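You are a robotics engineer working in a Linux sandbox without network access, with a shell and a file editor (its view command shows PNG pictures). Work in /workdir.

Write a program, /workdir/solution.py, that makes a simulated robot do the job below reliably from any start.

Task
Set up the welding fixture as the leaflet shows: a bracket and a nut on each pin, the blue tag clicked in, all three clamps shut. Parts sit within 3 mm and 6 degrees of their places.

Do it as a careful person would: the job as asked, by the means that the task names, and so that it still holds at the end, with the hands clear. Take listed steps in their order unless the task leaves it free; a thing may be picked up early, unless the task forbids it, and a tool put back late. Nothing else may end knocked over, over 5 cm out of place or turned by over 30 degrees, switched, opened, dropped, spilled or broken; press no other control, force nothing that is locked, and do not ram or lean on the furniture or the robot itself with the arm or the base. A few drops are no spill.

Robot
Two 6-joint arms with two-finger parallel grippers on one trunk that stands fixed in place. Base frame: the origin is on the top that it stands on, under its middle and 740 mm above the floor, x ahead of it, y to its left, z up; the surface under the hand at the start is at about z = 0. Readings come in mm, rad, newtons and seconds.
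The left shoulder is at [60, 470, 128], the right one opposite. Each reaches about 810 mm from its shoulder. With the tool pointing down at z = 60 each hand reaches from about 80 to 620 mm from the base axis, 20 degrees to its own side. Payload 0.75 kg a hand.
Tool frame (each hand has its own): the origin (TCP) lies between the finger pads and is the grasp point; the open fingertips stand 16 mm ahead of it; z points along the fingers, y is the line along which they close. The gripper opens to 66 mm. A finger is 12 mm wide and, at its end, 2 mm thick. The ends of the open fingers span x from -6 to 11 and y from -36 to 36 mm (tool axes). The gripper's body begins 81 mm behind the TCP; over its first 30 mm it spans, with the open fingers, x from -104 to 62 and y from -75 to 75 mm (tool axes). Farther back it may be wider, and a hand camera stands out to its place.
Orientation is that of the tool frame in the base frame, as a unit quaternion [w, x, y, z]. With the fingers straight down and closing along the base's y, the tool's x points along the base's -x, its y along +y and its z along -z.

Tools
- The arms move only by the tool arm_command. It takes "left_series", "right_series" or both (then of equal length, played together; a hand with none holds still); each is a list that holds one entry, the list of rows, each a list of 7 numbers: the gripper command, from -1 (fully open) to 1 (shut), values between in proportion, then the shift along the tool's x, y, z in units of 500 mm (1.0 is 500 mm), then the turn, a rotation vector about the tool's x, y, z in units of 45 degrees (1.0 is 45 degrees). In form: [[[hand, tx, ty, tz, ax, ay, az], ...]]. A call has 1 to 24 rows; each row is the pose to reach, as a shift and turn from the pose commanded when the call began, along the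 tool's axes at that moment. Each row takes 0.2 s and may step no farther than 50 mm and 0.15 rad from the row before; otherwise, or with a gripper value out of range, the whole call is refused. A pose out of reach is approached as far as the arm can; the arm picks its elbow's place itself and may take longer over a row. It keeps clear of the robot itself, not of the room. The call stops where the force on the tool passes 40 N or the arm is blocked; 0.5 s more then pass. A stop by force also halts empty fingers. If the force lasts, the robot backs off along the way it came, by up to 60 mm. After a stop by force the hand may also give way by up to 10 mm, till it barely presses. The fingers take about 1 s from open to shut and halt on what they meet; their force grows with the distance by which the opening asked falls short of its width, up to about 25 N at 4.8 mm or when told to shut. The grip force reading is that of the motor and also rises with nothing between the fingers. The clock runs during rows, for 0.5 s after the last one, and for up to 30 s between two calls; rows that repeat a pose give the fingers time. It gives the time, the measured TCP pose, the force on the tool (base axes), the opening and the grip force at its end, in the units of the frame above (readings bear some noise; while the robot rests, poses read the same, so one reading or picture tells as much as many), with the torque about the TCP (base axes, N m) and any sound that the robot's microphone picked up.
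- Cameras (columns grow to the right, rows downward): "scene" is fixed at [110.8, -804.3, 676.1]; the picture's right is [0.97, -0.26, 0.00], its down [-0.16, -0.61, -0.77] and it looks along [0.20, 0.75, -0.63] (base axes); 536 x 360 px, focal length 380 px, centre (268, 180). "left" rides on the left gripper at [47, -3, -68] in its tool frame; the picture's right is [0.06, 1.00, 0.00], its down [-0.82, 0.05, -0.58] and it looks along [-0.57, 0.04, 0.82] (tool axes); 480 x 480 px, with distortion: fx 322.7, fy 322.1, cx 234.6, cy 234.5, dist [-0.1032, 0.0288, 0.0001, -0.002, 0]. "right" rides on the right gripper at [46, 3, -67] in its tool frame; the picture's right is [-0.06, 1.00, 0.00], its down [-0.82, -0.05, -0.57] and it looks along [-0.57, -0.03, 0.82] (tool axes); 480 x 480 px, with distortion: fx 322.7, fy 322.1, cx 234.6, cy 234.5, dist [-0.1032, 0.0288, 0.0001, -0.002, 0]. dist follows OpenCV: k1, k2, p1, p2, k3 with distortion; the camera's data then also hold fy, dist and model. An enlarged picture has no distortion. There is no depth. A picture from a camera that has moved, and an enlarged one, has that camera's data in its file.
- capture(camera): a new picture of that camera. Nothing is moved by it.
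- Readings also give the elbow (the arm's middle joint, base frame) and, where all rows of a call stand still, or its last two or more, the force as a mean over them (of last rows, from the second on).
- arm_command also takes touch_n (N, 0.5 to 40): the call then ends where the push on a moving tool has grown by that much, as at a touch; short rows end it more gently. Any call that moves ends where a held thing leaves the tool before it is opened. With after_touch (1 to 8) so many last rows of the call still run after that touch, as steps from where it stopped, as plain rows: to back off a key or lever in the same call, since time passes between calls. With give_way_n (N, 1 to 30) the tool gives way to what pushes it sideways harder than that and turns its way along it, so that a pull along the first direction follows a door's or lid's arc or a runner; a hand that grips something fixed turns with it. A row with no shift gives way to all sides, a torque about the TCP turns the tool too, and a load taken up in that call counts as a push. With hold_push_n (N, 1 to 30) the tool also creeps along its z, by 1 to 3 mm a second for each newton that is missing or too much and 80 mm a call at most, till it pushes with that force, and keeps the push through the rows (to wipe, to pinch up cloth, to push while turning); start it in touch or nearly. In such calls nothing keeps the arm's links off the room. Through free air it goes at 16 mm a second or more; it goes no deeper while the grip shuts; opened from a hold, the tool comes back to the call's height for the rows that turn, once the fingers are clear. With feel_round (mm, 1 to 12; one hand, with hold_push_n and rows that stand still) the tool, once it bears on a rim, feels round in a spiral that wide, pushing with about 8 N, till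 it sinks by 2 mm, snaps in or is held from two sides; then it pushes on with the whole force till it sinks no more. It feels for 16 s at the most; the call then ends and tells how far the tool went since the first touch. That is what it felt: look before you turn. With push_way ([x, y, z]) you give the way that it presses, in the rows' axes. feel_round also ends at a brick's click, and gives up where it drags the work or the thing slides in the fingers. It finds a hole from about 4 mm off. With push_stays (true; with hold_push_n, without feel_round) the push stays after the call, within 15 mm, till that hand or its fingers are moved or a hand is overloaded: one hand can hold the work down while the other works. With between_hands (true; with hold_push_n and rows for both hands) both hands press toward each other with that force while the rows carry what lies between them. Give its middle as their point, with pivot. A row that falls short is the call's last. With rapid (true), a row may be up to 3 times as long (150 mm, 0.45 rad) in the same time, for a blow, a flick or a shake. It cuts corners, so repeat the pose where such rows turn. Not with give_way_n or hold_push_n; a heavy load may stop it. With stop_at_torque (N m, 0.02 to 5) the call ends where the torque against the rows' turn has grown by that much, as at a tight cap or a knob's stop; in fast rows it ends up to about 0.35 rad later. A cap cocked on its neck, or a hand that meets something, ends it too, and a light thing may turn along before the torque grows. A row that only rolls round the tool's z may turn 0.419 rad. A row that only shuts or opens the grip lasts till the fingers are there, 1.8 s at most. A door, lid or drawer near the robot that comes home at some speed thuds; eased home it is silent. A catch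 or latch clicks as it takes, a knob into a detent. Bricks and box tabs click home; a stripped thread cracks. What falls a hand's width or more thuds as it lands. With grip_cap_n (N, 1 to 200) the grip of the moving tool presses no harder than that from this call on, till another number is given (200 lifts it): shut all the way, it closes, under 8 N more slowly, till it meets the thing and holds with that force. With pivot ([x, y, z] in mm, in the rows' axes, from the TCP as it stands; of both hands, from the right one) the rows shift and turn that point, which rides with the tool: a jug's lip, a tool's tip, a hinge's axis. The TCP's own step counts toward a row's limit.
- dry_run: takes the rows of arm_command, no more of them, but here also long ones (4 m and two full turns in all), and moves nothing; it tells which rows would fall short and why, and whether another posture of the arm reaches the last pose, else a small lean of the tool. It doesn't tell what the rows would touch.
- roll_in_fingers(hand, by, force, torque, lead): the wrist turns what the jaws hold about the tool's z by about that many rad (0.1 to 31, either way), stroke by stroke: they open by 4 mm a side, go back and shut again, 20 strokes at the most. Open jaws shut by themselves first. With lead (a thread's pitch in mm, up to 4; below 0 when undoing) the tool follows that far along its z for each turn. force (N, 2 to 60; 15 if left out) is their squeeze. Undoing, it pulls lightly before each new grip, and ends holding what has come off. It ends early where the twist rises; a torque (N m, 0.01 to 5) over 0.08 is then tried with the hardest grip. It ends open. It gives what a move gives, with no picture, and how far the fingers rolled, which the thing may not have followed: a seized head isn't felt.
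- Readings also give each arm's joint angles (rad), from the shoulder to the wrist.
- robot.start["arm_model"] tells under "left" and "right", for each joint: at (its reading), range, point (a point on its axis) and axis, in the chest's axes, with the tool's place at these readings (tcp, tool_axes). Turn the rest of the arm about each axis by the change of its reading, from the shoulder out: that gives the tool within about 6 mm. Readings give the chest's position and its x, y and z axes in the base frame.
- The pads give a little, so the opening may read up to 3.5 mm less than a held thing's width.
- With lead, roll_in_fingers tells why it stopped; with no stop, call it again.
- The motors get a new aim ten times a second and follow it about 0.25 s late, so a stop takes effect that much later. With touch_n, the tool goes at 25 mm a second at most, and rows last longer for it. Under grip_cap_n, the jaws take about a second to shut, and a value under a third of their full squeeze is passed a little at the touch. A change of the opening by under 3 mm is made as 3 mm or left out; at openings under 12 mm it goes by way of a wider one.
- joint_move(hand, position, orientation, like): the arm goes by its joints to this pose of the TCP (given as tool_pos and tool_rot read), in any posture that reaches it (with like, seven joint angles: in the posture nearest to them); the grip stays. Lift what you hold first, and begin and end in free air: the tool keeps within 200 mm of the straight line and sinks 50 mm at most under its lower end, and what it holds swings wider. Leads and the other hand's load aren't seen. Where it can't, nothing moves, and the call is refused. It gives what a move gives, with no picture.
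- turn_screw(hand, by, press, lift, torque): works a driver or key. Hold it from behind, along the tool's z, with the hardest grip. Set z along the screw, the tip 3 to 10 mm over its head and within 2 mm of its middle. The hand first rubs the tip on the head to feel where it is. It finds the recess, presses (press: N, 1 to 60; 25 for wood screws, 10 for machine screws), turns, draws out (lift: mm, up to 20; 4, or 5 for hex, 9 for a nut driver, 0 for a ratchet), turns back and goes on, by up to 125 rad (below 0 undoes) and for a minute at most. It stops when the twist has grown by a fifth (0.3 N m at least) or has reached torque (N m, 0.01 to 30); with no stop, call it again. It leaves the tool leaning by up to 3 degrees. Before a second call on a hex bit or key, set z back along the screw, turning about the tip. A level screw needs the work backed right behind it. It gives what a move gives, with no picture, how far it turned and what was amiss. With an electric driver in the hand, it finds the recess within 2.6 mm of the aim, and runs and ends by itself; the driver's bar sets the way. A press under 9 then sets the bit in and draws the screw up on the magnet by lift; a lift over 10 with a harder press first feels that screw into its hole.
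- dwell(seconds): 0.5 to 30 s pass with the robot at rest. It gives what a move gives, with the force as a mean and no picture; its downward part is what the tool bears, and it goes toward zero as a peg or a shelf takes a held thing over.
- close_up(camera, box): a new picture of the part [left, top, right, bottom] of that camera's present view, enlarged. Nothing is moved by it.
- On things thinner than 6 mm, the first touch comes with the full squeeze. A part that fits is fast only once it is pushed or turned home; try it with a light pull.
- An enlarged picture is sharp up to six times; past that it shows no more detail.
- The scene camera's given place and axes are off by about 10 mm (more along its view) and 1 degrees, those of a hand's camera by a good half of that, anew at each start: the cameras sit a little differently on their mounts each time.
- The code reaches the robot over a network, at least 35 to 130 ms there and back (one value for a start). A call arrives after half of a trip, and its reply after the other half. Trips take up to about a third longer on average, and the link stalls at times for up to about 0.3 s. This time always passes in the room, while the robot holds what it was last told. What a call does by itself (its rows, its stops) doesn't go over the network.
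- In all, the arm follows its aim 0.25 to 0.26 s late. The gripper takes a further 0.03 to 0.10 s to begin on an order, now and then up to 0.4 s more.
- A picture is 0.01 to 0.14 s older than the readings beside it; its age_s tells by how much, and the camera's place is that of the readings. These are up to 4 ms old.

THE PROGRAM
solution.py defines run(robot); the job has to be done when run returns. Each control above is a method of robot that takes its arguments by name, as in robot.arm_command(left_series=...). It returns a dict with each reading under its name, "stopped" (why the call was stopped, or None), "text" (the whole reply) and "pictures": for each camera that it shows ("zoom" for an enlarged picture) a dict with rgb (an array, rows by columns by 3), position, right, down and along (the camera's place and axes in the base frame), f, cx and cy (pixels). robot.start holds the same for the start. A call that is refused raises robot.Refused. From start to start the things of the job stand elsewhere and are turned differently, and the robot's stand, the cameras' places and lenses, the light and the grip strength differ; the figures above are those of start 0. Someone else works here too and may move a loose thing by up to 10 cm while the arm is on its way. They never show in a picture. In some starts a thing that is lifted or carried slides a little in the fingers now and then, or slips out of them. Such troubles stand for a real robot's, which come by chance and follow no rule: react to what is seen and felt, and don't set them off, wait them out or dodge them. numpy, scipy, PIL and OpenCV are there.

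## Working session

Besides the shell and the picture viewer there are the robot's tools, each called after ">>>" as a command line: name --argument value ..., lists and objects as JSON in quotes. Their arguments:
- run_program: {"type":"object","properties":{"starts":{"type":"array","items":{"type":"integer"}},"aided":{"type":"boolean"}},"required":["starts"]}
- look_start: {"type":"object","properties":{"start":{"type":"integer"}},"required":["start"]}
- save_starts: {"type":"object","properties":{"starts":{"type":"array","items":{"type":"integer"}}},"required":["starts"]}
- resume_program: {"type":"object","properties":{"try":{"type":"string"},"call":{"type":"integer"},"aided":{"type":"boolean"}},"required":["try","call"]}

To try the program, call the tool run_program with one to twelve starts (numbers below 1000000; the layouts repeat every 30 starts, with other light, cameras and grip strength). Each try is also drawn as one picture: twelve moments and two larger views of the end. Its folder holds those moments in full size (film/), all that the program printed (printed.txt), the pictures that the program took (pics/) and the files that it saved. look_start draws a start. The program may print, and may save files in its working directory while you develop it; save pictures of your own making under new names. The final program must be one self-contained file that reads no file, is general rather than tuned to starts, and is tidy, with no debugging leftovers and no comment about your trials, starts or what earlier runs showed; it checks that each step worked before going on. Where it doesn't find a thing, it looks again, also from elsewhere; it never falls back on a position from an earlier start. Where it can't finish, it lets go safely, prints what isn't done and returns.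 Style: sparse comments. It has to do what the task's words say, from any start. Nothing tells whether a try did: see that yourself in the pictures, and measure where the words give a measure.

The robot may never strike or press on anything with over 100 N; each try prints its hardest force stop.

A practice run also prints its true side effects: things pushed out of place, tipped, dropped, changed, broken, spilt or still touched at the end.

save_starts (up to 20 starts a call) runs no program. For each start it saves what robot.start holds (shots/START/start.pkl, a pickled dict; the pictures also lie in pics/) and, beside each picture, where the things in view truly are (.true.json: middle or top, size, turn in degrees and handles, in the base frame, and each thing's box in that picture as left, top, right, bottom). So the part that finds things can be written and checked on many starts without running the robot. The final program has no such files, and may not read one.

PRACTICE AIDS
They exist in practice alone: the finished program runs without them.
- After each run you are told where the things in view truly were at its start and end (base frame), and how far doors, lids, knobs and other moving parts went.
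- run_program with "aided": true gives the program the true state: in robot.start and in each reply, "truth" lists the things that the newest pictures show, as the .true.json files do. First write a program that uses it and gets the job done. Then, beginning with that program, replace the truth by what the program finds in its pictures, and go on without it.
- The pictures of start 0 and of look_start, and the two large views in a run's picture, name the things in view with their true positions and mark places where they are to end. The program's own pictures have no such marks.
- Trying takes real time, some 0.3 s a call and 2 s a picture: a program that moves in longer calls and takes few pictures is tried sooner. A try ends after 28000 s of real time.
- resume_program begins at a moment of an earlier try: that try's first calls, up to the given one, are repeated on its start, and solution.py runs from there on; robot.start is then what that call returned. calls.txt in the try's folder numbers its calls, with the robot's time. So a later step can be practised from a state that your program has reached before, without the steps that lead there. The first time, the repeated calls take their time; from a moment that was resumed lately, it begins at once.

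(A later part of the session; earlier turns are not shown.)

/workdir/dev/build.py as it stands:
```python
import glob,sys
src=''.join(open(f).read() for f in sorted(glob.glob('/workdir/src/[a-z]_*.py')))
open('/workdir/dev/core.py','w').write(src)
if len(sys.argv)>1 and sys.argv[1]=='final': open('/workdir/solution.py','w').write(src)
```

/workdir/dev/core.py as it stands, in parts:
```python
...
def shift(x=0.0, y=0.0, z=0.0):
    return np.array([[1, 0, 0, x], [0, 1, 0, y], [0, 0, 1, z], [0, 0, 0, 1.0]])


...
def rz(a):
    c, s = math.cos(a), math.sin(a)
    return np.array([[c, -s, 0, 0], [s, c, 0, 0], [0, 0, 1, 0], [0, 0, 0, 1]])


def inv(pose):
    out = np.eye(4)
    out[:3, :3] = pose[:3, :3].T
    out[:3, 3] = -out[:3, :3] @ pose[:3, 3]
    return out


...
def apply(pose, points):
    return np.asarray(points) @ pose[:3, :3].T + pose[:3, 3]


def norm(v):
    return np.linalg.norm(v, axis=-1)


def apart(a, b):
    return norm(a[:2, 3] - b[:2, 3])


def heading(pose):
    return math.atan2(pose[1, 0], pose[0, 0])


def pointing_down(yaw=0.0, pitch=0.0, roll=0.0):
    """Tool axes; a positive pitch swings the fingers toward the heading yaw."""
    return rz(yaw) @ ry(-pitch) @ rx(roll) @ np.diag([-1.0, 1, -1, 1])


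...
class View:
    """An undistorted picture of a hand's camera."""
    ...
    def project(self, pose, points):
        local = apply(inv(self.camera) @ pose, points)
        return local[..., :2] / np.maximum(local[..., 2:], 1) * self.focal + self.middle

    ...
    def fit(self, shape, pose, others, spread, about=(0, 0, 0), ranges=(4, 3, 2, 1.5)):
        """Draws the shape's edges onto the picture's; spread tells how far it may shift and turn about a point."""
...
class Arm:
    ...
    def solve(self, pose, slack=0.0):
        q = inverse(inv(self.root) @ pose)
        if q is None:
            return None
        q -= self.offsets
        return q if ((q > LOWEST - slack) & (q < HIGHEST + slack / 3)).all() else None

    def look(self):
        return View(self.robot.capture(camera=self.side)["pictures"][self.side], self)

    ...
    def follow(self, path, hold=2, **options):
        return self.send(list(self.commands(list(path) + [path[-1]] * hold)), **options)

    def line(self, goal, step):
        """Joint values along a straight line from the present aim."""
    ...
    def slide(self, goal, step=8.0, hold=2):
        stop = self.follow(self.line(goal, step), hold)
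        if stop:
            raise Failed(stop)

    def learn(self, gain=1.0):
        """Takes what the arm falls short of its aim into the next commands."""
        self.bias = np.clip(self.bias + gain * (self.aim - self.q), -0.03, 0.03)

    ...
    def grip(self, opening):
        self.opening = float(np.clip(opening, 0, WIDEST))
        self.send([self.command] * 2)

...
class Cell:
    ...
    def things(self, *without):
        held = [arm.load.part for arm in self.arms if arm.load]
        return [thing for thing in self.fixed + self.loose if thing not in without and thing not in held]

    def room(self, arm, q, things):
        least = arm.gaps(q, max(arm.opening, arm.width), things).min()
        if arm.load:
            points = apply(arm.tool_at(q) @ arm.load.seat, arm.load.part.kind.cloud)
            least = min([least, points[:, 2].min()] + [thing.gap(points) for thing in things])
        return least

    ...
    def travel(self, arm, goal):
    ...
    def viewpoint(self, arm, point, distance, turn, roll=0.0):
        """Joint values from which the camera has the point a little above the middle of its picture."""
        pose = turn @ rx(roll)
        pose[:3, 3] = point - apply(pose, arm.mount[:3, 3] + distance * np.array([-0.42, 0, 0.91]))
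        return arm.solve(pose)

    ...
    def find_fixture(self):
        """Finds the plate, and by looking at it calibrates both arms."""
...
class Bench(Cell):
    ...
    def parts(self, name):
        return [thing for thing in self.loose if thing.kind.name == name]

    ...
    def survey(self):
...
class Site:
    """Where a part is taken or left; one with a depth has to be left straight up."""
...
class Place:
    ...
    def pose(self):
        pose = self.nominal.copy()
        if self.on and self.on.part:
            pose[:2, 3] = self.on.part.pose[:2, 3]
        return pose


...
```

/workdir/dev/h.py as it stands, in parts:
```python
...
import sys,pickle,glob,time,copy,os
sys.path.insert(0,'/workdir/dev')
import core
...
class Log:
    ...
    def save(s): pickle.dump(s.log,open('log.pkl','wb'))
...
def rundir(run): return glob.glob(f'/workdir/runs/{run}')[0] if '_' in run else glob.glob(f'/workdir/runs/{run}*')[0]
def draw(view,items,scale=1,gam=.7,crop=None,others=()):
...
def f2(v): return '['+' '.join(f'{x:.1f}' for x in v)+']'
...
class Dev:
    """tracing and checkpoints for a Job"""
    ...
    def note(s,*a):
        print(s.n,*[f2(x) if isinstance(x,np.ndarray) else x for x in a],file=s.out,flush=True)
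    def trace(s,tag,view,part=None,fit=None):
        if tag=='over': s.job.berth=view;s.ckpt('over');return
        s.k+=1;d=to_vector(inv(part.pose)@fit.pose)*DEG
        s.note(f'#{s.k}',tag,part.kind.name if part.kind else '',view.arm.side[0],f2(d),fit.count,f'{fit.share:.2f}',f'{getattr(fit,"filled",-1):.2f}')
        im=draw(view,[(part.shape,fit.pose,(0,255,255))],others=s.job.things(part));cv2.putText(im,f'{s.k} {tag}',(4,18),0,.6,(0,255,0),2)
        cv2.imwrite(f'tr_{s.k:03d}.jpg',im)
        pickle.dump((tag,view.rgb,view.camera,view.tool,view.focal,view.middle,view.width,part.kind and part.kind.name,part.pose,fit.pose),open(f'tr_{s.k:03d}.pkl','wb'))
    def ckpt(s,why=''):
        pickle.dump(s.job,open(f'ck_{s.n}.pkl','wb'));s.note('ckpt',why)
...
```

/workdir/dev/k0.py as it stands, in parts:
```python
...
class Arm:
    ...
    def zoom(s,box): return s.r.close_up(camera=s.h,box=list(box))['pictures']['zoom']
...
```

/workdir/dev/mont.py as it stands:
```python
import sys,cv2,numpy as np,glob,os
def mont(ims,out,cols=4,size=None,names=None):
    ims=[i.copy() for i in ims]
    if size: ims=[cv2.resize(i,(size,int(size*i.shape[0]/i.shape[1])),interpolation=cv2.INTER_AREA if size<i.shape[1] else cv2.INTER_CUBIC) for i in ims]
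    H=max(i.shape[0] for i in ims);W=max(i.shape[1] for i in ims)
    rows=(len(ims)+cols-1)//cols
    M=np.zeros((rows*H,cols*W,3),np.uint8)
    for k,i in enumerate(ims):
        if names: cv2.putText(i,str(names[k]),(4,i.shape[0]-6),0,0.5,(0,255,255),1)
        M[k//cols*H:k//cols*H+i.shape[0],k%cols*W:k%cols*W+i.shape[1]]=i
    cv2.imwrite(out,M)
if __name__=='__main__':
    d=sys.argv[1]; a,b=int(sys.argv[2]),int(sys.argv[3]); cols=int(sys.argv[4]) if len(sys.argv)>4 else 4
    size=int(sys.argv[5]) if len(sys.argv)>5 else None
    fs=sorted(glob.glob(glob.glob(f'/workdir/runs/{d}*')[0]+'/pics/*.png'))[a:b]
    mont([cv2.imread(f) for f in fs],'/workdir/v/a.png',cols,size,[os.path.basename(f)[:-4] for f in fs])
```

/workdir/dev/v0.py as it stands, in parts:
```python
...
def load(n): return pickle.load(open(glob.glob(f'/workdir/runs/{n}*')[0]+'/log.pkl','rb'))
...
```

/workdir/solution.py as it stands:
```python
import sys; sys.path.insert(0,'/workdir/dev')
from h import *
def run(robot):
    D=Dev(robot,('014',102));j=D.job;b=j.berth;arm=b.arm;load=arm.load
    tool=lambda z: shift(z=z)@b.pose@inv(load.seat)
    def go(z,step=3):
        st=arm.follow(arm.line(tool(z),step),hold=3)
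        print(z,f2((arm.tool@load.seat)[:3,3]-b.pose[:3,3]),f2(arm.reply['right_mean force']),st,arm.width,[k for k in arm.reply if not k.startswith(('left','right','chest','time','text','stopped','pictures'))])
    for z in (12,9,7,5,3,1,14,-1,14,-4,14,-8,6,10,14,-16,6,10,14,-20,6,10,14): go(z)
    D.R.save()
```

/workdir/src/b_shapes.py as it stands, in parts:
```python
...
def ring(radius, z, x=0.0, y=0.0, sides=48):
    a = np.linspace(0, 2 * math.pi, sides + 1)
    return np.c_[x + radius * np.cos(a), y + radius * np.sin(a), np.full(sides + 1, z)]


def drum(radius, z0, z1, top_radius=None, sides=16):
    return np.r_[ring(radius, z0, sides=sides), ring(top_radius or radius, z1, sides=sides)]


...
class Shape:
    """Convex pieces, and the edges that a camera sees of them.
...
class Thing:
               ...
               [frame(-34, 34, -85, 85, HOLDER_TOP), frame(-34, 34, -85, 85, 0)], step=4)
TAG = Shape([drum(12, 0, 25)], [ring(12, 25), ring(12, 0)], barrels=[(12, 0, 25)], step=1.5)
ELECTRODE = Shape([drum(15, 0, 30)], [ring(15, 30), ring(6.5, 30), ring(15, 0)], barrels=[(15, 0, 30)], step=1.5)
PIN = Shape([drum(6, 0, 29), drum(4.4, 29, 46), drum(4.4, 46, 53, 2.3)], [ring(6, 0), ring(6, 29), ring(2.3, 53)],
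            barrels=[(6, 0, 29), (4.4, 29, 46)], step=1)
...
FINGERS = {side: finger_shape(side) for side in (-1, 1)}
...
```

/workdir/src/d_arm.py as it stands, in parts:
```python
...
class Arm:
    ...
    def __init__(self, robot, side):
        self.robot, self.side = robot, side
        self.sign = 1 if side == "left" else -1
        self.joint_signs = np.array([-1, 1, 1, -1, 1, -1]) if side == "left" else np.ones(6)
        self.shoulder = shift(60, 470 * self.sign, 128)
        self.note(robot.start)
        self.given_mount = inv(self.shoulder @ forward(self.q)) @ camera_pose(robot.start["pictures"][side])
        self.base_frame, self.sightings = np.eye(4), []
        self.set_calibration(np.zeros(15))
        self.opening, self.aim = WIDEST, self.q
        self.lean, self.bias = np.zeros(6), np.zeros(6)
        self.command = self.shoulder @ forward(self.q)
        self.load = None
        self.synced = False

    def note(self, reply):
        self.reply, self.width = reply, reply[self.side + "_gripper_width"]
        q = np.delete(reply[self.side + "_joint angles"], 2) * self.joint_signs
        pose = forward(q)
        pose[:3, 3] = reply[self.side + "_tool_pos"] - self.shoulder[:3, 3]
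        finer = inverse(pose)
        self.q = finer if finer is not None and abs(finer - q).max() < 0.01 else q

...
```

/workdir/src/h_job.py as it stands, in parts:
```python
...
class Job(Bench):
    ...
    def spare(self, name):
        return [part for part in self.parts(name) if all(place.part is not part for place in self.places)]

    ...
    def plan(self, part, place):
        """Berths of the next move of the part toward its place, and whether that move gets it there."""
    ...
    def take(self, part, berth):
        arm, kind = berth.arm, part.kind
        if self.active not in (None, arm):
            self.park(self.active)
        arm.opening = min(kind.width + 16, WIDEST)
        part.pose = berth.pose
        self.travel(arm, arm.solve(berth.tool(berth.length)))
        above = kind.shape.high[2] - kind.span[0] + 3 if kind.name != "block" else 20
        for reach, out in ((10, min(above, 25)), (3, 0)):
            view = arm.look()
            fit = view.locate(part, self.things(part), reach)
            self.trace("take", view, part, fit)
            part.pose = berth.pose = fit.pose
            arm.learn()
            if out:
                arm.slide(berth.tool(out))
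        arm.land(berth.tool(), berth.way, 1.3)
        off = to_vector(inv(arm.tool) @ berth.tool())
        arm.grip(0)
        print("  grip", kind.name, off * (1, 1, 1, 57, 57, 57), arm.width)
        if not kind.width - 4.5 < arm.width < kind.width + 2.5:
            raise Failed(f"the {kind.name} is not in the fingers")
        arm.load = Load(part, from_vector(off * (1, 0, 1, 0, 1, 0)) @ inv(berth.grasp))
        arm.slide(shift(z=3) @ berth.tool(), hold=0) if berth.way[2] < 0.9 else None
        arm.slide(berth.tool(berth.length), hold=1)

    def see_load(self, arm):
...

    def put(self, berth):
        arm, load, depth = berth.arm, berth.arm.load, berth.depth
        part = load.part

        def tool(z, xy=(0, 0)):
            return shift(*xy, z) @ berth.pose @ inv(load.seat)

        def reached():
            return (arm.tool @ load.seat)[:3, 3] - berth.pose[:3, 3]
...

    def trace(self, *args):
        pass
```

```bash
cd /workdir; cat runs/003_start1/solution.py; for r in 004 005; do ls runs/${r}_start27/pics | grep -c zoom; done; cd dev; python3 -c "
from h import *
mont([cv2.imread(f) for f in sorted(glob.glob('../runs/003_start1/pics/*zoom.png'))],'../v/a.png',4,400)"
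```

```text
import numpy as np
from PIL import Image
def run(robot):
    r=robot.close_up(camera='scene',box=[100,30,250,190])
    print(r['text'])
    print({k:(v if k!='rgb' else v.shape) for k,v in r['pictures']['zoom'].items()})
    r=robot.close_up(camera='scene',box=[100,30,180,110])
    r=robot.close_up(camera='scene',box=[160,30,240,110])
    r=robot.close_up(camera='scene',box=[120,90,200,170])
    r=robot.close_up(camera='scene',box=[170,80,250,160])
    r=robot.close_up(camera='scene',box=[190,110,310,230])
    r=robot.close_up(camera='scene',box=[240,60,360,180])
    r=robot.close_up(camera='scene',box=[150,200,270,320])
0
4
```

View /workdir/v/a.png

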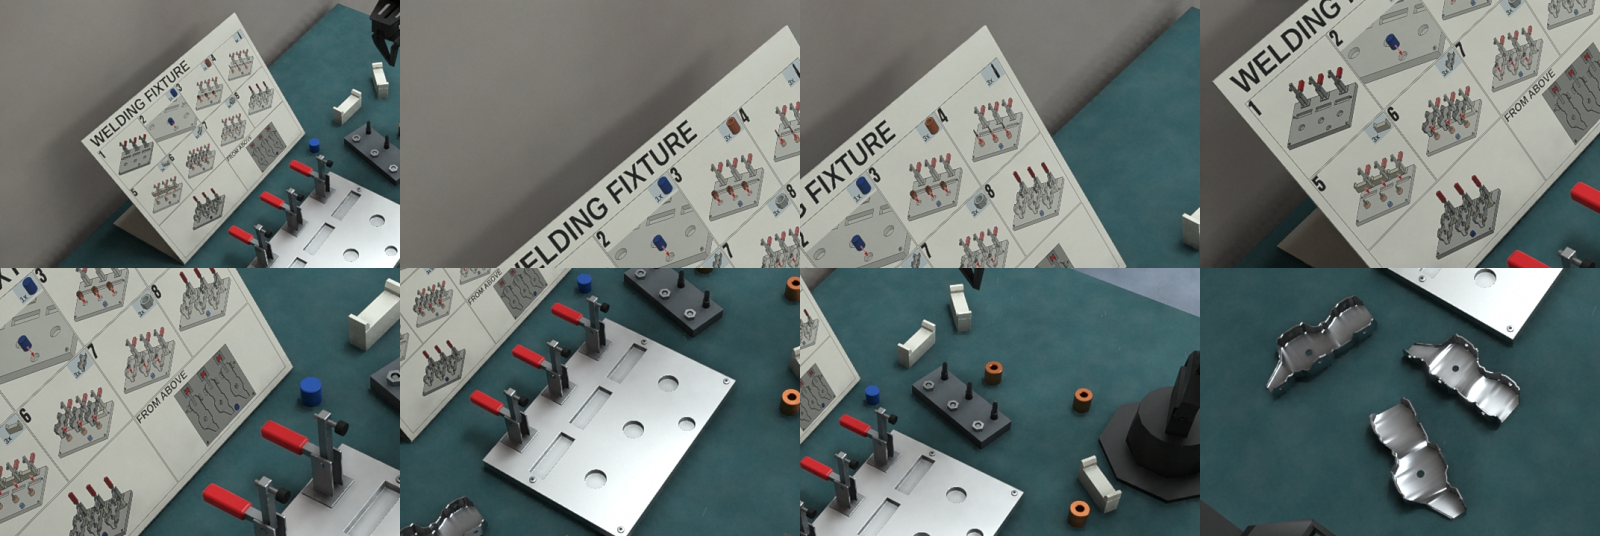

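```bash
cd /workdir; ls runs/005_start27/pics | grep zoom.png; cd dev; python3 -c "
from h import *
fs=sorted(glob.glob('../runs/005_start27/pics/*zoom.png'))
mont([cv2.imread(f) for f in fs],'../v/a.png',2,760)"
```

```text
004_zoom.png
011_zoom.png
```

View /workdir/v/a.png

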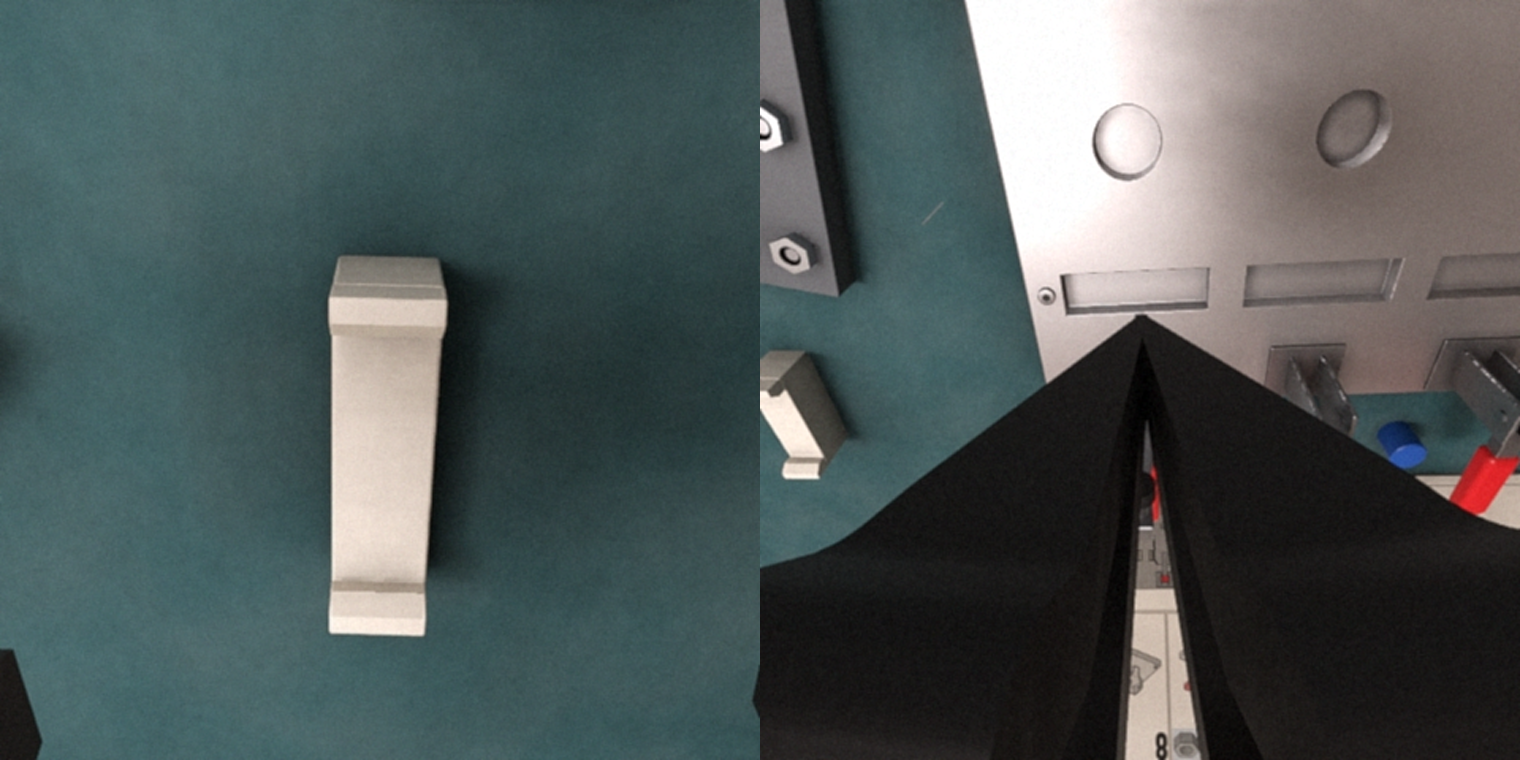

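```bash
cd /workdir/dev; cat > ../solution.py <<'E'
import sys; sys.path.insert(0,'/workdir/dev')
from h import *
def run(robot):
    D=Dev(robot,('014',102));j=D.job;b=j.berth;arm=b.arm;load=arm.load
    tool=lambda z,a=0: shift(z=z)@b.pose@rz(a)@inv(load.seat)
    def rep(t,st=None):
        print(t,f2((arm.tool@load.seat)[:3,3]-b.pose[:3,3]),f2(arm.reply['right_mean force']),st,arm.width,[l for l in arm.reply['text'].split('\n') if not l.startswith(('left','right','chest','time'))])
    def go(z,a=0,hold=3): rep((z,a),arm.follow(arm.line(tool(z,a),3),hold=hold))
    for z in (3,-2,-6,-10,-14): go(z)
    go(-14,hold=15)
    for z in (-6,-2,0,2,4,6): go(z)
    go(-12)
    for a in (.8,1.6,0,-.8,-1.6,0): go(-12,a)
    for z in (-2,0,2,4,-2): go(z)
    arm.grip(40);go(25);arm.grip(0)
    for z in (13,11,9,7,4,0,-4,-8,-12,25): go(z)
    arm.grip(66);go(0);arm.grip(0)
    for z in (0,2,4,6,8,-2): go(z)
    arm.grip(66);go(60);arm.load=None
    P=j.leaflet.pose
    for yaw in (0,):
        for pitch in (.35,.25,.15):
            pt=apply(P,(191*.72,50,263*.72))
            q=j.viewpoint(arm,pt,250,pointing_down(.5,pitch))
            if q is not None and j.room(arm,q,j.things())>15:
                j.travel(arm,q);v=arm.look();u=v.project(np.eye(4),pt);print(u)
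                cv2.imwrite('l0.png',v.rgb[...,::-1])
                r=robot.close_up(camera='right',box=[int(u[0]-90),max(0,int(u[1]-90)),int(u[0]+90),max(0,int(u[1]-90))+180]);cv2.imwrite('l1.png',r['pictures']['zoom']['rgb'][...,::-1]);break
    D.R.save()
E
```

```text
(no output)
```

>>> resume_program --try "014_start6" --call 102

```text
start 6: the program ran to its end; ended at 340 s after 50 calls; force stops 0; side effects: none; picture: runs/016_start6/film.png
truly, at the start (base frame, mm): copper electrode middle [417.0, -314.0, 15.0], turned -112.0 degrees; white rest block middle [517.0, -199.0, 21.0], turned -20.0 degrees; bracket blank middle [185.0, 345.0, 17.0], turned 12.0 degrees; weld nut middle [193.0, -165.0, 24.0], turned -98.0 degrees; copper electrode middle [277.0, -473.0, 15.0], turned -159.0 degrees; black locating pin middle [248.0, -209.0, 31.0], turned -98.0 degrees; white rest block middle [47.0, -173.0, 21.0], turned -82.0 degrees; bracket blank middle [388.0, 481.0, 17.0], turned -135.0 degrees; weld nut middle [253.0, -173.0, 24.0], turned -98.0 degrees; copper electrode middle [324.0, -351.0, 15.0], turned 28.0 degrees; black locating pin middle [307.0, -217.0, 31.0], turned -98.0 degrees; white rest block middle [405.0, -220.0, 21.0], turned 117.0 degrees; bracket blank middle [444.0, 205.0, 17.0], turned 84.0 degrees; weld nut middle [312.0, -182.0, 24.0], turned -98.0 degrees; blue data tag middle [407.0, -150.0, 13.0], turned 83.0 degrees; middle red clamp middle [404.0, 50.0, 79.0], turned to 90.0 degrees (shut 0.0, open 90.0)
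truly, at the end (base frame, mm): copper electrode middle [417.0, -314.0, 15.0], turned -112.0 degrees; white rest block middle [517.0, -199.0, 21.0], turned -20.0 degrees; bracket blank middle [185.0, 345.0, 17.0], turned 12.0 degrees; copper electrode middle [277.0, -473.0, 15.0], turned -159.0 degrees; black locating pin middle [248.0, -209.0, 31.0], turned -98.0 degrees; white rest block middle [47.0, -173.0, 21.0], turned -82.0 degrees; bracket blank middle [388.0, 481.0, 17.0], turned -135.0 degrees; weld nut middle [253.0, -173.0, 24.0], turned -98.0 degrees; copper electrode middle [324.0, -351.0, 15.0], turned 28.0 degrees; black locating pin middle [307.0, -217.0, 31.0], turned -98.0 degrees; white rest block middle [405.0, -220.0, 21.0], turned 117.0 degrees; bracket blank middle [444.0, 205.0, 17.0], turned 84.0 degrees; weld nut middle [312.0, -182.0, 24.0], turned -98.0 degrees; blue data tag middle [183.0, 0.0, 22.0], turned 78.0 degrees; pin and nut holder middle [250.0, -191.0, 13.0], turned -98.0 degrees; middle red clamp middle [404.0, 50.0, 79.0], turned to 90.0 degrees (shut 0.0, open 90.0)
truly, parts that move: middle red clamp turns from 0 (shut) to 90 (open) degrees: 90 at the start, 90 to 90 on the way, 90 at the end; right red clamp turns from 0 (shut) to 90 (open) degrees: 90 at the start, 90 to 90 on the way, 90 at the end
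(3, 0) [0.7 -0.3 3.0] [-0.5 -0.3 3.1] None 22.5 []
(-2, 0) [0.4 0.4 -0.4] [0.3 2.1 6.5] None 22.5 []
(-6, 0) [0.6 0.9 -0.6] [-0.3 0.5 12.8] None 22.5 []
(-10, 0) [0.7 0.4 -1.2] [-0.9 -0.8 18.0] None 22.5 []
(-14, 0) [0.8 0.7 -1.2] [-1.1 -0.5 23.3] None 22.5 []
(-14, 0) [0.7 0.8 -1.2] [-1.2 -1.1 22.8] None 22.5 []
(-6, 0) [0.9 0.7 1.2] [-1.8 -6.4 -3.7] None 22.5 []
(-2, 0) [1.0 0.8 2.8] [-1.4 -5.0 -4.1] None 22.5 []
(0, 0) [1.2 0.7 4.6] [-1.3 -4.8 -4.3] None 22.5 []
(2, 0) [1.1 0.7 5.2] [-0.9 -2.5 -4.5] None 22.5 []
(4, 0) [1.0 0.9 6.6] [-0.9 -3.9 -4.6] None 22.5 []
(6, 0) [1.2 0.6 8.1] [-0.9 -2.3 -5.0] None 22.5 []
(-12, 0) [0.5 0.7 5.4] [-2.1 -6.8 27.2] None 22.5 []
(-12, 0.8) [0.5 0.2 -1.1] [-4.6 -19.0 12.6] None 22.5 []
(-12, 1.6) [0.3 1.2 -1.2] [1.4 7.7 5.7] None 22.5 []
(-12, 0) [1.1 1.1 -0.9] [0.8 4.4 5.5] None 22.5 []
(-12, -0.8) [1.3 0.4 -0.9] [-0.1 0.5 3.5] None 22.5 []
(-12, -1.6) [0.8 0.1 -0.9] [0.6 0.8 6.2] None 22.5 []
(-12, 0) [0.6 0.8 -1.2] [-4.0 -14.2 13.6] None 22.5 []
(-2, 0) [1.4 1.1 2.8] [-1.1 -5.1 -4.3] None 22.5 []
(0, 0) [1.2 0.3 3.4] [-0.5 -3.5 -4.7] None 22.5 []
(2, 0) [1.0 0.1 4.1] [-0.4 -1.4 -4.7] None 22.5 []
(4, 0) [0.9 -0.3 4.9] [0.1 -0.1 -5.2] None 22.5 []
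(-2, 0) [1.1 0.5 -1.0] [-0.4 -0.2 6.2] None 22.5 []
(25, 0) [0.1 -1.4 24.6] [-0.3 -2.1 -5.4] None 40.5 []
(13, 0) [-0.4 -0.1 14.7] [0.4 0.3 5.4] None 0.0 []
(11, 0) [-0.4 0.0 14.7] [-1.4 -3.9 6.9] None 0.0 []
(9, 0) [-0.3 0.1 14.7] [-1.7 -6.7 7.4] None 0.0 []
(7, 0) [-0.3 0.4 14.7] [-1.6 -5.5 10.2] None 0.0 []
(4, 0) [-0.7 1.2 14.3] [-0.5 0.6 17.1] None 0.0 []
(0, 0) [-0.8 0.4 13.8] [-0.5 -1.3 22.9] None 0.0 ['heard: snap']
(-4, 0) [-0.8 0.6 13.8] [-1.4 -2.7 27.1] None 0.0 []
(-8, 0) [-0.8 0.6 13.8] [-2.1 -6.4 32.3] None 0.0 []
(-12, 0) [-0.9 0.7 13.8] [-2.2 -8.8 38.0] None 0.0 []
(25, 0) [0.2 -0.1 24.9] [-0.2 -2.5 -5.6] None 0.0 []
(0, 0) [-0.0 0.2 0.0] [1.2 3.5 3.2] None 65.4 []
(0, 0) [0.9 -0.6 -1.4] [1.5 4.5 7.7] None 22.5 []
(2, 0) [0.3 -0.7 1.0] [0.0 -0.9 -4.0] None 22.5 []
(4, 0) [0.0 -0.6 4.6] [-0.0 -0.1 -5.4] None 22.5 []
(6, 0) [-0.0 -0.5 5.9] [-0.3 -0.7 -6.5] None 22.5 []
(8, 0) [-0.0 -0.8 8.0] [-0.6 -1.8 -5.6] None 22.5 []
(-2, 0) [0.5 -0.3 -0.3] [1.0 4.0 8.9] None 22.5 []
(60, 0) [-0.2 -0.6 60.0] [-0.2 -2.0 -5.7] None 66.0 []
```

```bash
cd /workdir/dev; cat > ../solution.py <<'E'
import sys; sys.path.insert(0,'/workdir/dev')
from h import *
def run(robot):
    D=Dev(robot,('014',85));j=D.job;arm=j.arms[0];arm.opening=0
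    H=j.parts('holder')[0].pose
    for name,p in (('table',(-120,-100,3)),('top',(-50,-100,20)),('pocket',(0,-100,11)),('top',(35,-100,20)),('slot',(74.6,-100,11)),('tagp',(-62,-50,12)),('top',(-30,-50,20)),('table',(-120,-50,3)),('holder',apply(H,(0,30,23)))):
        yaw=heading(H)+math.pi if name=='holder' else 0 if name=='slot' else math.pi/2
        T=lambda z: shift(p[0],p[1],p[2]+16+z)@pointing_down(yaw)@shift(-3)
        j.travel(arm,arm.solve(T(50)));arm.learn();arm.slide(T(10));arm.learn();o=[]
        for z in (4,-3,-7):
            arm.slide(T(z),3,3);o.append((round(apply(arm.tool,(3,0,16))[2],1),round(arm.reply['right_mean force'][2])))
        print(name,o);arm.slide(T(50))
E
```

```text
(no output)
```

>>> resume_program --try "014_start6" --call 85

```text
start 6: the program ran to its end; ended at 334 s after 56 calls; force stops 0; side effects: none; picture: runs/017_start6/film.png
truly, at the start (base frame, mm): copper electrode middle [417.0, -314.0, 15.0], turned -112.0 degrees; white rest block middle [517.0, -199.0, 21.0], turned -20.0 degrees; bracket blank middle [185.0, 345.0, 17.0], turned 12.0 degrees; weld nut middle [193.0, -165.0, 24.0], turned -98.0 degrees; copper electrode middle [277.0, -473.0, 15.0], turned -159.0 degrees; black locating pin middle [248.0, -209.0, 31.0], turned -98.0 degrees; white rest block middle [47.0, -173.0, 21.0], turned -82.0 degrees; bracket blank middle [388.0, 481.0, 17.0], turned -135.0 degrees; weld nut middle [253.0, -173.0, 24.0], turned -98.0 degrees; copper electrode middle [324.0, -351.0, 15.0], turned 28.0 degrees; black locating pin middle [307.0, -217.0, 31.0], turned -98.0 degrees; white rest block middle [405.0, -220.0, 21.0], turned 117.0 degrees; bracket blank middle [444.0, 205.0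, 17.0], turned 84.0 degrees; weld nut middle [312.0, -182.0, 24.0], turned -98.0 degrees; blue data tag middle [407.0, -150.0, 13.0], turned 83.0 degrees; middle red clamp middle [404.0, 50.0, 79.0], turned to 90.0 degrees (shut 0.0, open 90.0)
truly, at the end (base frame, mm): copper electrode middle [417.0, -314.0, 15.0], turned -112.0 degrees; black locating pin middle [188.0, -201.0, 31.0], turned -98.0 degrees; white rest block middle [517.0, -199.0, 21.0], turned -20.0 degrees; bracket blank middle [185.0, 345.0, 17.0], turned 12.0 degrees; weld nut middle [193.0, -165.0, 24.0], turned -98.0 degrees; copper electrode middle [277.0, -473.0, 15.0], turned -159.0 degrees; black locating pin middle [248.0, -209.0, 31.0], turned -98.0 degrees; white rest block middle [47.0, -173.0, 21.0], turned -82.0 degrees; bracket blank middle [388.0, 481.0, 17.0], turned -135.0 degrees; weld nut middle [253.0, -173.0, 24.0], turned -98.0 degrees; copper electrode middle [324.0, -351.0, 15.0], turned 28.0 degrees; black locating pin middle [307.0, -217.0, 31.0], turned -98.0 degrees; white rest block middle [405.0, -220.0, 21.0], turned 117.0 degrees; bracket blank middle [444.0, 205.0, 17.0], turned 84.0 degrees; weld nut middle [312.0, -181.0, 24.0], turned -98.0 degrees; blue data tag middle [407.0, -150.0, 13.0], turned 83.0 degrees
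truly, parts that move: middle red clamp turns from 0 (shut) to 90 (open) degrees: 90 at the start, 90 to 90 on the way, 90 at the end; right red clamp turns from 0 (shut) to 90 (open) degrees: 90 at the start, 90 to 90 on the way, 90 at the end; left red clamp turns from 0 (shut) to 90 (open) degrees: 90 at the start, 90 to 90 on the way, 90 at the end
table [(np.float64(6.7), 4), (np.float64(3.3), 17), (np.float64(3.3), 21)]
top [(np.float64(24.4), 4), (np.float64(21.1), 16), (np.float64(21.2), 19)]
pocket [(np.float64(14.1), 4), (np.float64(11.0), 16), (np.float64(11.1), 20)]
top [(np.float64(38.0), 26), (np.float64(37.7), 35), (np.float64(37.5), 37)]
slot [(np.float64(28.0), 23), (np.float64(26.9), 31), (np.float64(26.6), 34)]
tagp [(np.float64(14.7), 2), (np.float64(11.0), 9), (np.float64(11.0), 16)]
top [(np.float64(24.5), 4), (np.float64(21.0), 10), (np.float64(21.0), 14)]
table [(np.float64(6.6), 3), (np.float64(3.1), 15), (np.float64(3.0), 19)]
holder [(np.float64(28.4), 4), (np.float64(23.3), 15), (np.float64(23.3), 22)]
```

```bash
cd /workdir; sed -i 's/^TOP, POCKET_FLOOR, TAG_FLOOR, SLOT_FLOOR = .*/TOP, POCKET_FLOOR, TAG_FLOOR, SLOT_FLOOR = 18.0, 8.0, 9.0, 8.0/' src/b_shapes.py; cd dev; python3 build.py; cat >> h.py <<'E'
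def trview(run,k):
    tag,rgb,cam,tool,focal,middle,width,kind,p0,p1=pickle.load(open(f'{rundir(run)}/tr_{k:03d}.pkl','rb'))
    v=View.__new__(View);v.rgb,v.camera,v.tool,v.focal,v.middle,v.width=rgb,cam,tool,focal,middle,width;v.eye=cam[:3,3];v.size=np.array(rgb.shape[1::-1])
    v.fingers=[Thing(shape,tool@shift(y=side*width/2)) for side,shape in FINGERS.items()]
    return v,kind,p0,p1
E
cat > s1.py <<'E'
from h import *
def tagS(c): return Shape([np.r_[drum(12,0,25-c),ring(12-c,25,sides=16)]],[ring(12,25-c),ring(12,0)],barrels=[(12,0,25-c)],step=1.5)
def elS(c,h): return Shape([np.r_[drum(15,0,30-c),ring(15-c,30,sides=16)]],[ring(15,30-c),ring(h,30),ring(15,0)],barrels=[(15,0,30-c)],step=1.5)
ims=[]
for k in (1,2,3,5,6,7,10,11):
    v,kind,p0,p1=trview('014',k);o=[]
    for c in (.01,1,1.5,2):
        S=tagS(c) if kind=='tag' else elS(c,6.5+c/2)
        p=p1.copy()
        if k not in(3,7,11): p[2,3]=2
        f=v.fit(S,p,[],(3,3,5,.001,.001,1e-4),ranges=(5,4,3,2,2));o.append(f'{f2((f.pose-p)[:3,3])} {f.share:.2f}')
        if c==1.5: ims.append(draw(v,[(S,f.pose,(0,255,255))],3,crop=(v.project(p,S.centre),85)))
    print(k,*o)
mont(ims,'../v/a.png',4,400)
E
python3 s1.py
```

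```text
1 [0.0 0.0 -2.3] 0.87 [-0.0 -0.0 -1.2] 0.89 [-0.1 -0.1 -0.6] 0.89 [-0.1 -0.1 0.0] 0.89
2 [-0.1 -0.1 -1.1] 0.81 [-0.2 -0.1 -0.1] 0.90 [-0.2 -0.1 0.5] 0.90 [-0.3 -0.2 1.1] 0.88
3 [0.0 0.0 -0.0] 0.88 [-0.3 -0.1 1.3] 0.84 [-0.5 -0.2 2.0] 0.83 [-0.7 -0.3 2.7] 0.83
5 [-0.2 0.0 -0.8] 0.81 [-0.2 -0.0 0.1] 0.76 [-0.3 0.0 1.0] 0.84 [-0.3 0.1 1.2] 0.91
6 [-0.1 0.0 -0.1] 0.77 [-0.1 0.0 0.9] 0.71 [-0.2 0.0 1.5] 0.85 [-0.1 0.0 1.8] 0.89
7 [0.0 -0.0 -0.0] 0.89 [-0.1 -0.1 1.2] 0.80 [-0.1 -0.2 1.7] 0.88 [-0.2 -0.3 2.3] 0.73
10 [-0.1 -0.1 -0.6] 0.72 [-0.1 -0.1 0.5] 0.68 [-0.2 -0.1 1.1] 0.86 [-0.2 -0.1 1.4] 0.86
11 [-0.0 -0.0 0.0] 0.88 [-0.0 -0.1 1.2] 0.78 [-0.1 -0.2 1.7] 0.86 [-0.2 -0.2 2.2] 0.74
```

View /workdir/v/a.png

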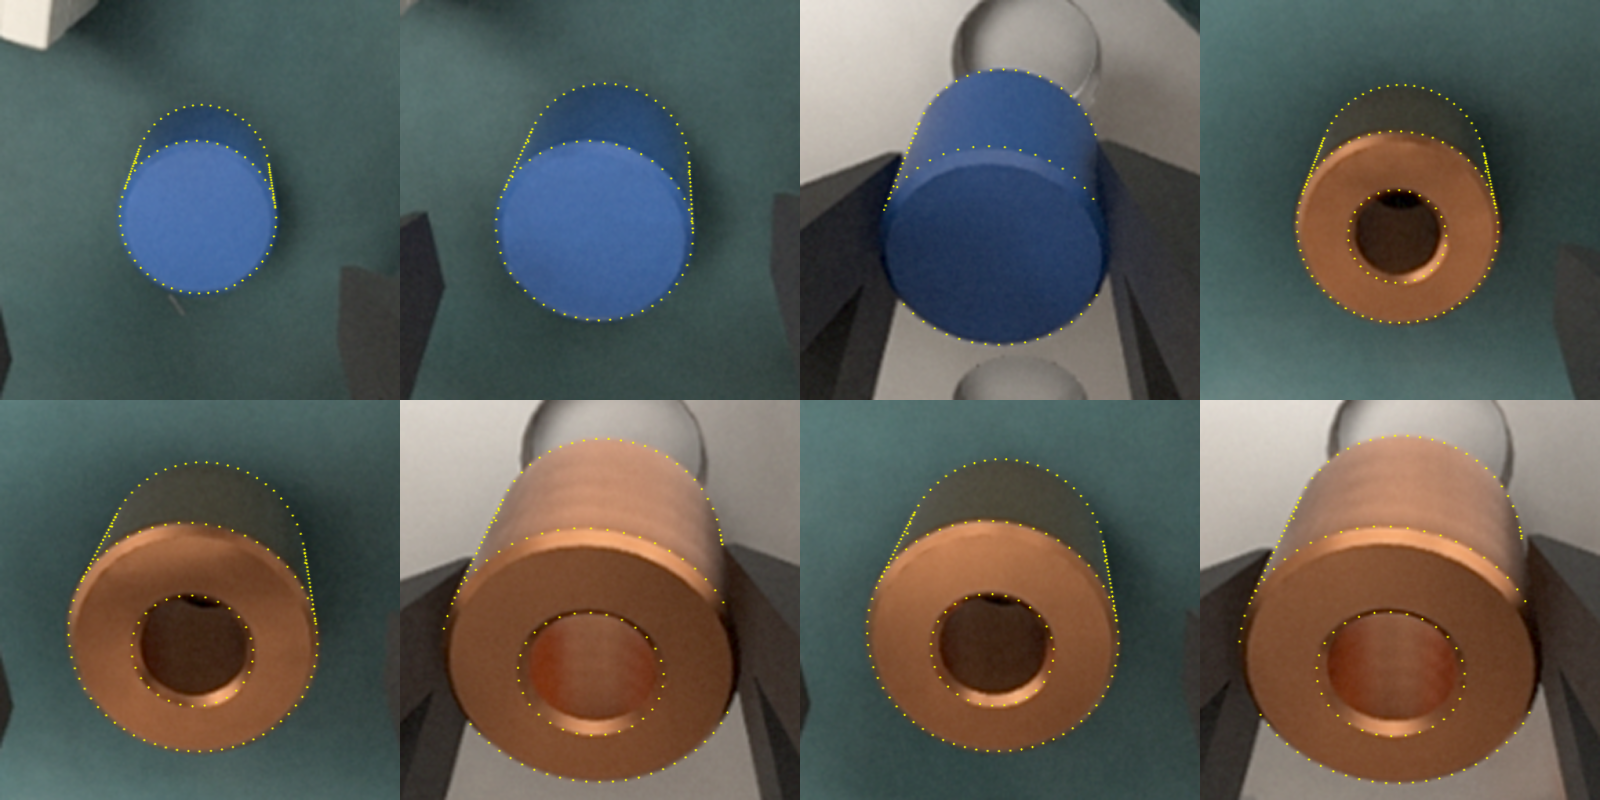

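```bash
cd /workdir; python3 - <<'E'
s=open('src/b_shapes.py').read()
a=s.index('TAG = Shape');b=s.index('PIN = Shape')
s=s[:a]+'''TAG = Shape([np.r_[drum(12, 0, 23.8), ring(10.8, 25, sides=16)]], [ring(12, 23.8), ring(12, 0)],
            barrels=[(12, 0, 23.8)], step=1.5)
ELECTRODE = Shape([np.r_[drum(15, 0, 28.8), ring(13.8, 30, sides=16)]], [ring(15, 28.8), ring(7.3, 30), ring(15, 0)],
                  barrels=[(15, 0, 28.8)], step=1.5)
'''+s[b:]
open('src/b_shapes.py','w').write(s)

s=open('src/d_arm.py').read()
s=s.replace('''        self.reply, self.width = reply, reply[self.side + "_gripper_width"]
''','''        self.reply, self.width = reply, reply[self.side + "_gripper_width"]
        self.force = np.array(reply.get(self.side + "_mean force", reply[self.side + "_wrist_force"]))
        self.heard += [line for line in reply["text"].splitlines() if line.startswith("heard")]
''')
s=s.replace('''        self.note(robot.start)
''','''        self.heard = []
        self.note(robot.start)
''')
open('src/d_arm.py','w').write(s)

s=open('src/h_job.py').read()
a=s.index('    def put(self');b=s.index('    def trace(self')
s=s[:a]+'''    def put(self, berth, under=None):
        arm, load, depth = berth.arm, berth.arm.load, berth.depth
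        part = load.part

        def tool(z, xy=(0, 0)):
            return shift(*xy, z) @ berth.pose @ inv(load.seat)

        def reached():
            return (arm.tool @ load.seat)[:3, 3] - berth.pose[:3, 3]

        self.travel(arm, arm.solve(tool(berth.length)))
        view = self.see_load(arm)
        if under:
            fit = view.fit(under.shape, under.pose, self.things(under) + [Thing(part.shape, view.tool @ load.seat)],
                           (1, 1, 0.1, 1e-4, 1e-4, 1e-4))
            self.trace("under", view, under, fit)
            if fit.count > 25 and fit.share > 0.6:
                berth.pose = shift(*(fit.pose - berth.pose)[:2, 3]) @ berth.pose
        arm.learn()
        arm.slide(tool(depth + 5))
        print("  over", reached())
        arm.learn()
        self.trace("over", berth)
        holes = self.chance.normal(size=(300, 2))
        odds, aim, trim = np.ones(len(holes)), np.zeros(2), np.zeros(2)
        for attempt in range(20 if depth else 0):
            if attempt:
                arm.slide(tool(depth + 4, aim + trim), hold=1)
            arm.slide(tool(depth - (6 if depth < 15 else 12), aim + trim), step=3.5)
            at = reached()
            print("  peck", aim, at - (0, 0, depth), arm.force)
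            if at[2] < depth - (2.5 if depth < 15 else 8):
                break
            odds *= np.where(norm(holes - at[:2]) < 0.6, 0.2, 1)
            trim += 0.6 * (aim - at[:2])
            aim = holes[((norm(holes[:, None] - holes) < 0.7) @ odds).argmax()]
        arm.slide(tool(-4, aim + trim), step=4)
        print("  down", reached(), arm.force)
        here = arm.tool
        arm.load = None
        arm.grip(part.kind.width + 8)
        part.pose, part.depth = berth.pose, depth
        arm.slide(shift(*berth.way * berth.length) @ here)
        arm.grip(part.kind.width + 24)
        view = arm.look()
        fit = view.fit(part.shape, part.pose, self.things(part), (1, 1, 3, 0.02, 0.02, 0.05 if part.kind.period else 1e-4),
                       ranges=(8, 6, 4, 3, 2))
        self.trace("check", view, part, fit)

    def click_in(self, tag):
        """Presses on the tag's top with the shut fingertips until it snaps."""
        site = Site(self, tag, shift(z=tag.shape.high[2] - tag.kind.span[0]) @ tag.pose, 1, 0)
        berths = [site.berth(arm, grasp) for arm in self.arms for grasp in tag.kind.grasps[:7]]
        berth = min((berth for berth in berths if berth), key=lambda berth: berth.cost + 0.2 * (berth.arm is not self.active))
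        arm = berth.arm
        self.travel(arm, arm.solve(berth.tool(berth.length)))
        arm.grip(0)
        arm.learn()
        arm.slide(berth.tool(6))
        arm.learn()
        arm.heard.clear()
        for push in range(4, 50, 3):
            stop = arm.follow(arm.line(berth.tool(-push), 3))
            print("  press", push, arm.tool[:3, 3] - berth.tool()[:3, 3], arm.force, arm.heard)
            if stop or arm.heard or arm.force[2] > 34:
                break
        arm.slide(berth.tool(berth.length))
        return bool(arm.heard)

    def step(self):
        place = next(place for place in self.places if not place.part)
        places = [other for other in self.places if other.kind is place.kind and not other.part]
        part = min(self.spare(place.kind.name), key=lambda part: -part.pose[2, 3])
        arm = min(self.arms, key=lambda arm: apart(arm.root, part.pose))
        place = max(places, key=lambda place: apart(place.pose, arm.root)) if not getattr(part, "bound", None) else part.bound
        pick, put, final, cost = self.plan(part, place)
        print("move", part.kind.name, pick.arm.side, final, round(cost, 2), round(math.degrees(math.acos(-pick.grasp[2, 2]))))
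        self.take(part, pick)
        holder = next((p for p in self.places if p.on and p.kind is part.kind and apart(p.pose, put.pose) < 3 and put.depth), None)
        self.put(put, holder.on.part if holder and part.kind.name != "bracket" else None)
        part.bound = place
        if final:
            place.part = part
            if part.kind.name == "tag":
                self.click_in(part)

'''+s[b:]
s=s.replace('''            part.pose = berth.pose = fit.pose
''','''            fit.pose[2, 3] = berth.pose[2, 3]
            part.pose = berth.pose = fit.pose
''')
open('src/h_job.py','w').write(s)
E
cd dev; python3 build.py; cat > ../solution.py <<'E'
import sys; sys.path.insert(0,'/workdir/dev')
from h import *
def run(robot):
    D=Dev(robot);j=D.job
    try:
        j.find_fixture();D.ckpt('fixture')
        j.survey();D.ckpt('survey')
        while any(not p.part for p in j.places):
            j.step();D.ckpt('step')
    finally: D.R.save()
E
```

```text
(no output)
```

>>> run_program --starts '[6]'

```text
start 6: the program crashed; ended at 468 s after 228 calls; force stops 1, the hardest at 46 N; side effects: fix pin1 is still touched; fix electrode2 is still touched; picture: runs/018_start6/film.png
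truly, at the start (base frame, mm): copper electrode middle [417.0, -314.0, 15.0], turned -112.0 degrees; white rest block middle [517.0, -199.0, 21.0], turned -20.0 degrees; bracket blank middle [185.0, 345.0, 17.0], turned 12.0 degrees; weld nut middle [193.0, -165.0, 24.0], turned -98.0 degrees; copper electrode middle [277.0, -473.0, 15.0], turned -159.0 degrees; black locating pin middle [248.0, -209.0, 31.0], turned -98.0 degrees; white rest block middle [47.0, -173.0, 21.0], turned -82.0 degrees; bracket blank middle [388.0, 481.0, 17.0], turned -135.0 degrees; weld nut middle [253.0, -173.0, 24.0], turned -98.0 degrees; copper electrode middle [324.0, -351.0, 15.0], turned 28.0 degrees; black locating pin middle [307.0, -217.0, 31.0], turned -98.0 degrees; white rest block middle [405.0, -220.0, 21.0], turned 117.0 degrees; bracket blank middle [444.0, 205.0, 17.0], turned 84.0 degrees; weld nut middle [312.0, -182.0, 24.0], turned -98.0 degrees; blue data tag middle [407.0, -150.0, 13.0], turned 83.0 degrees; middle red clamp middle [404.0, 50.0, 79.0], turned to 90.0 degrees (shut 0.0, open 90.0)
truly, at the end (base frame, mm): white rest block middle [517.0, -199.0, 21.0], turned -20.0 degrees; bracket blank middle [185.0, 345.0, 17.0], turned 12.0 degrees; weld nut middle [190.0, -166.0, 24.0], turned -100.0 degrees; copper electrode middle [245.0, 151.0, 23.0], turned 156.0 degrees; black locating pin middle [246.0, 55.0, 50.0], turned -73.0 degrees; white rest block middle [47.0, -173.0, 21.0], turned -82.0 degrees; bracket blank middle [388.0, 481.0, 17.0], turned -135.0 degrees; copper electrode middle [245.0, 51.0, 24.0], turned 73.0 degrees; black locating pin middle [307.0, 199.0, 24.0], turned -152.0 degrees; white rest block middle [405.0, -220.0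, 21.0], turned 117.0 degrees; bracket blank middle [444.0, 205.0, 17.0], turned 84.0 degrees; weld nut middle [308.0, -185.0, 24.0], turned -99.0 degrees; blue data tag middle [183.0, 0.0, 21.0], turned 82.0 degrees; middle red clamp middle [404.0, 50.0, 79.0], turned to 90.0 degrees (shut 0.0, open 90.0); left red clamp middle [404.0, 150.0, 79.0], turned to 90.0 degrees (shut 0.0, open 90.0); right red clamp middle [404.0, -50.0, 79.0], turned to 90.0 degrees (shut 0.0, open 90.0)
truly, parts that move: middle red clamp turns from 0 (shut) to 90 (open) degrees: 90 at the start, 90 to 90 on the way, 90 at the end; right red clamp turns from 0 (shut) to 90 (open) degrees: 90 at the start, 90 to 90 on the way, 90 at the end; left red clamp turns from 0 (shut) to 90 (open) degrees: 90 at the start, 90 to 90 on the way, 90 at the end
Traceback (most recent call last):
  File "solution.py", line 9, in run
    j.step();D.ckpt('step')
    ~~~~~~^^
  File "/workdir/dev/core.py", line 1379, in step
    self.put(put, holder.on.part if holder and part.kind.name != "bracket" else None)
    ~~~~~~~~^^^^^^^^^^^^^^^^^^^^^^^^^^^^^^^^^^^^^^^^^^^^^^^^^^^^^^^^^^^^^^^^^^^^^^^^^
  File "/workdir/dev/core.py", line 1336, in put
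    arm.slide(tool(-4, aim + trim), step=4)
    ~~~~~~~~~^^^^^^^^^^^^^^^^^^^^^^^^^^^^^^
  File "/workdir/dev/core.py", line 766, in slide
    raise Failed(stop)
core.Failed: stopped in row 8 (right hand): the force on the tool passed its limit at 46 N (the readings are from after the stop); the commanded pose is now the measured one
```

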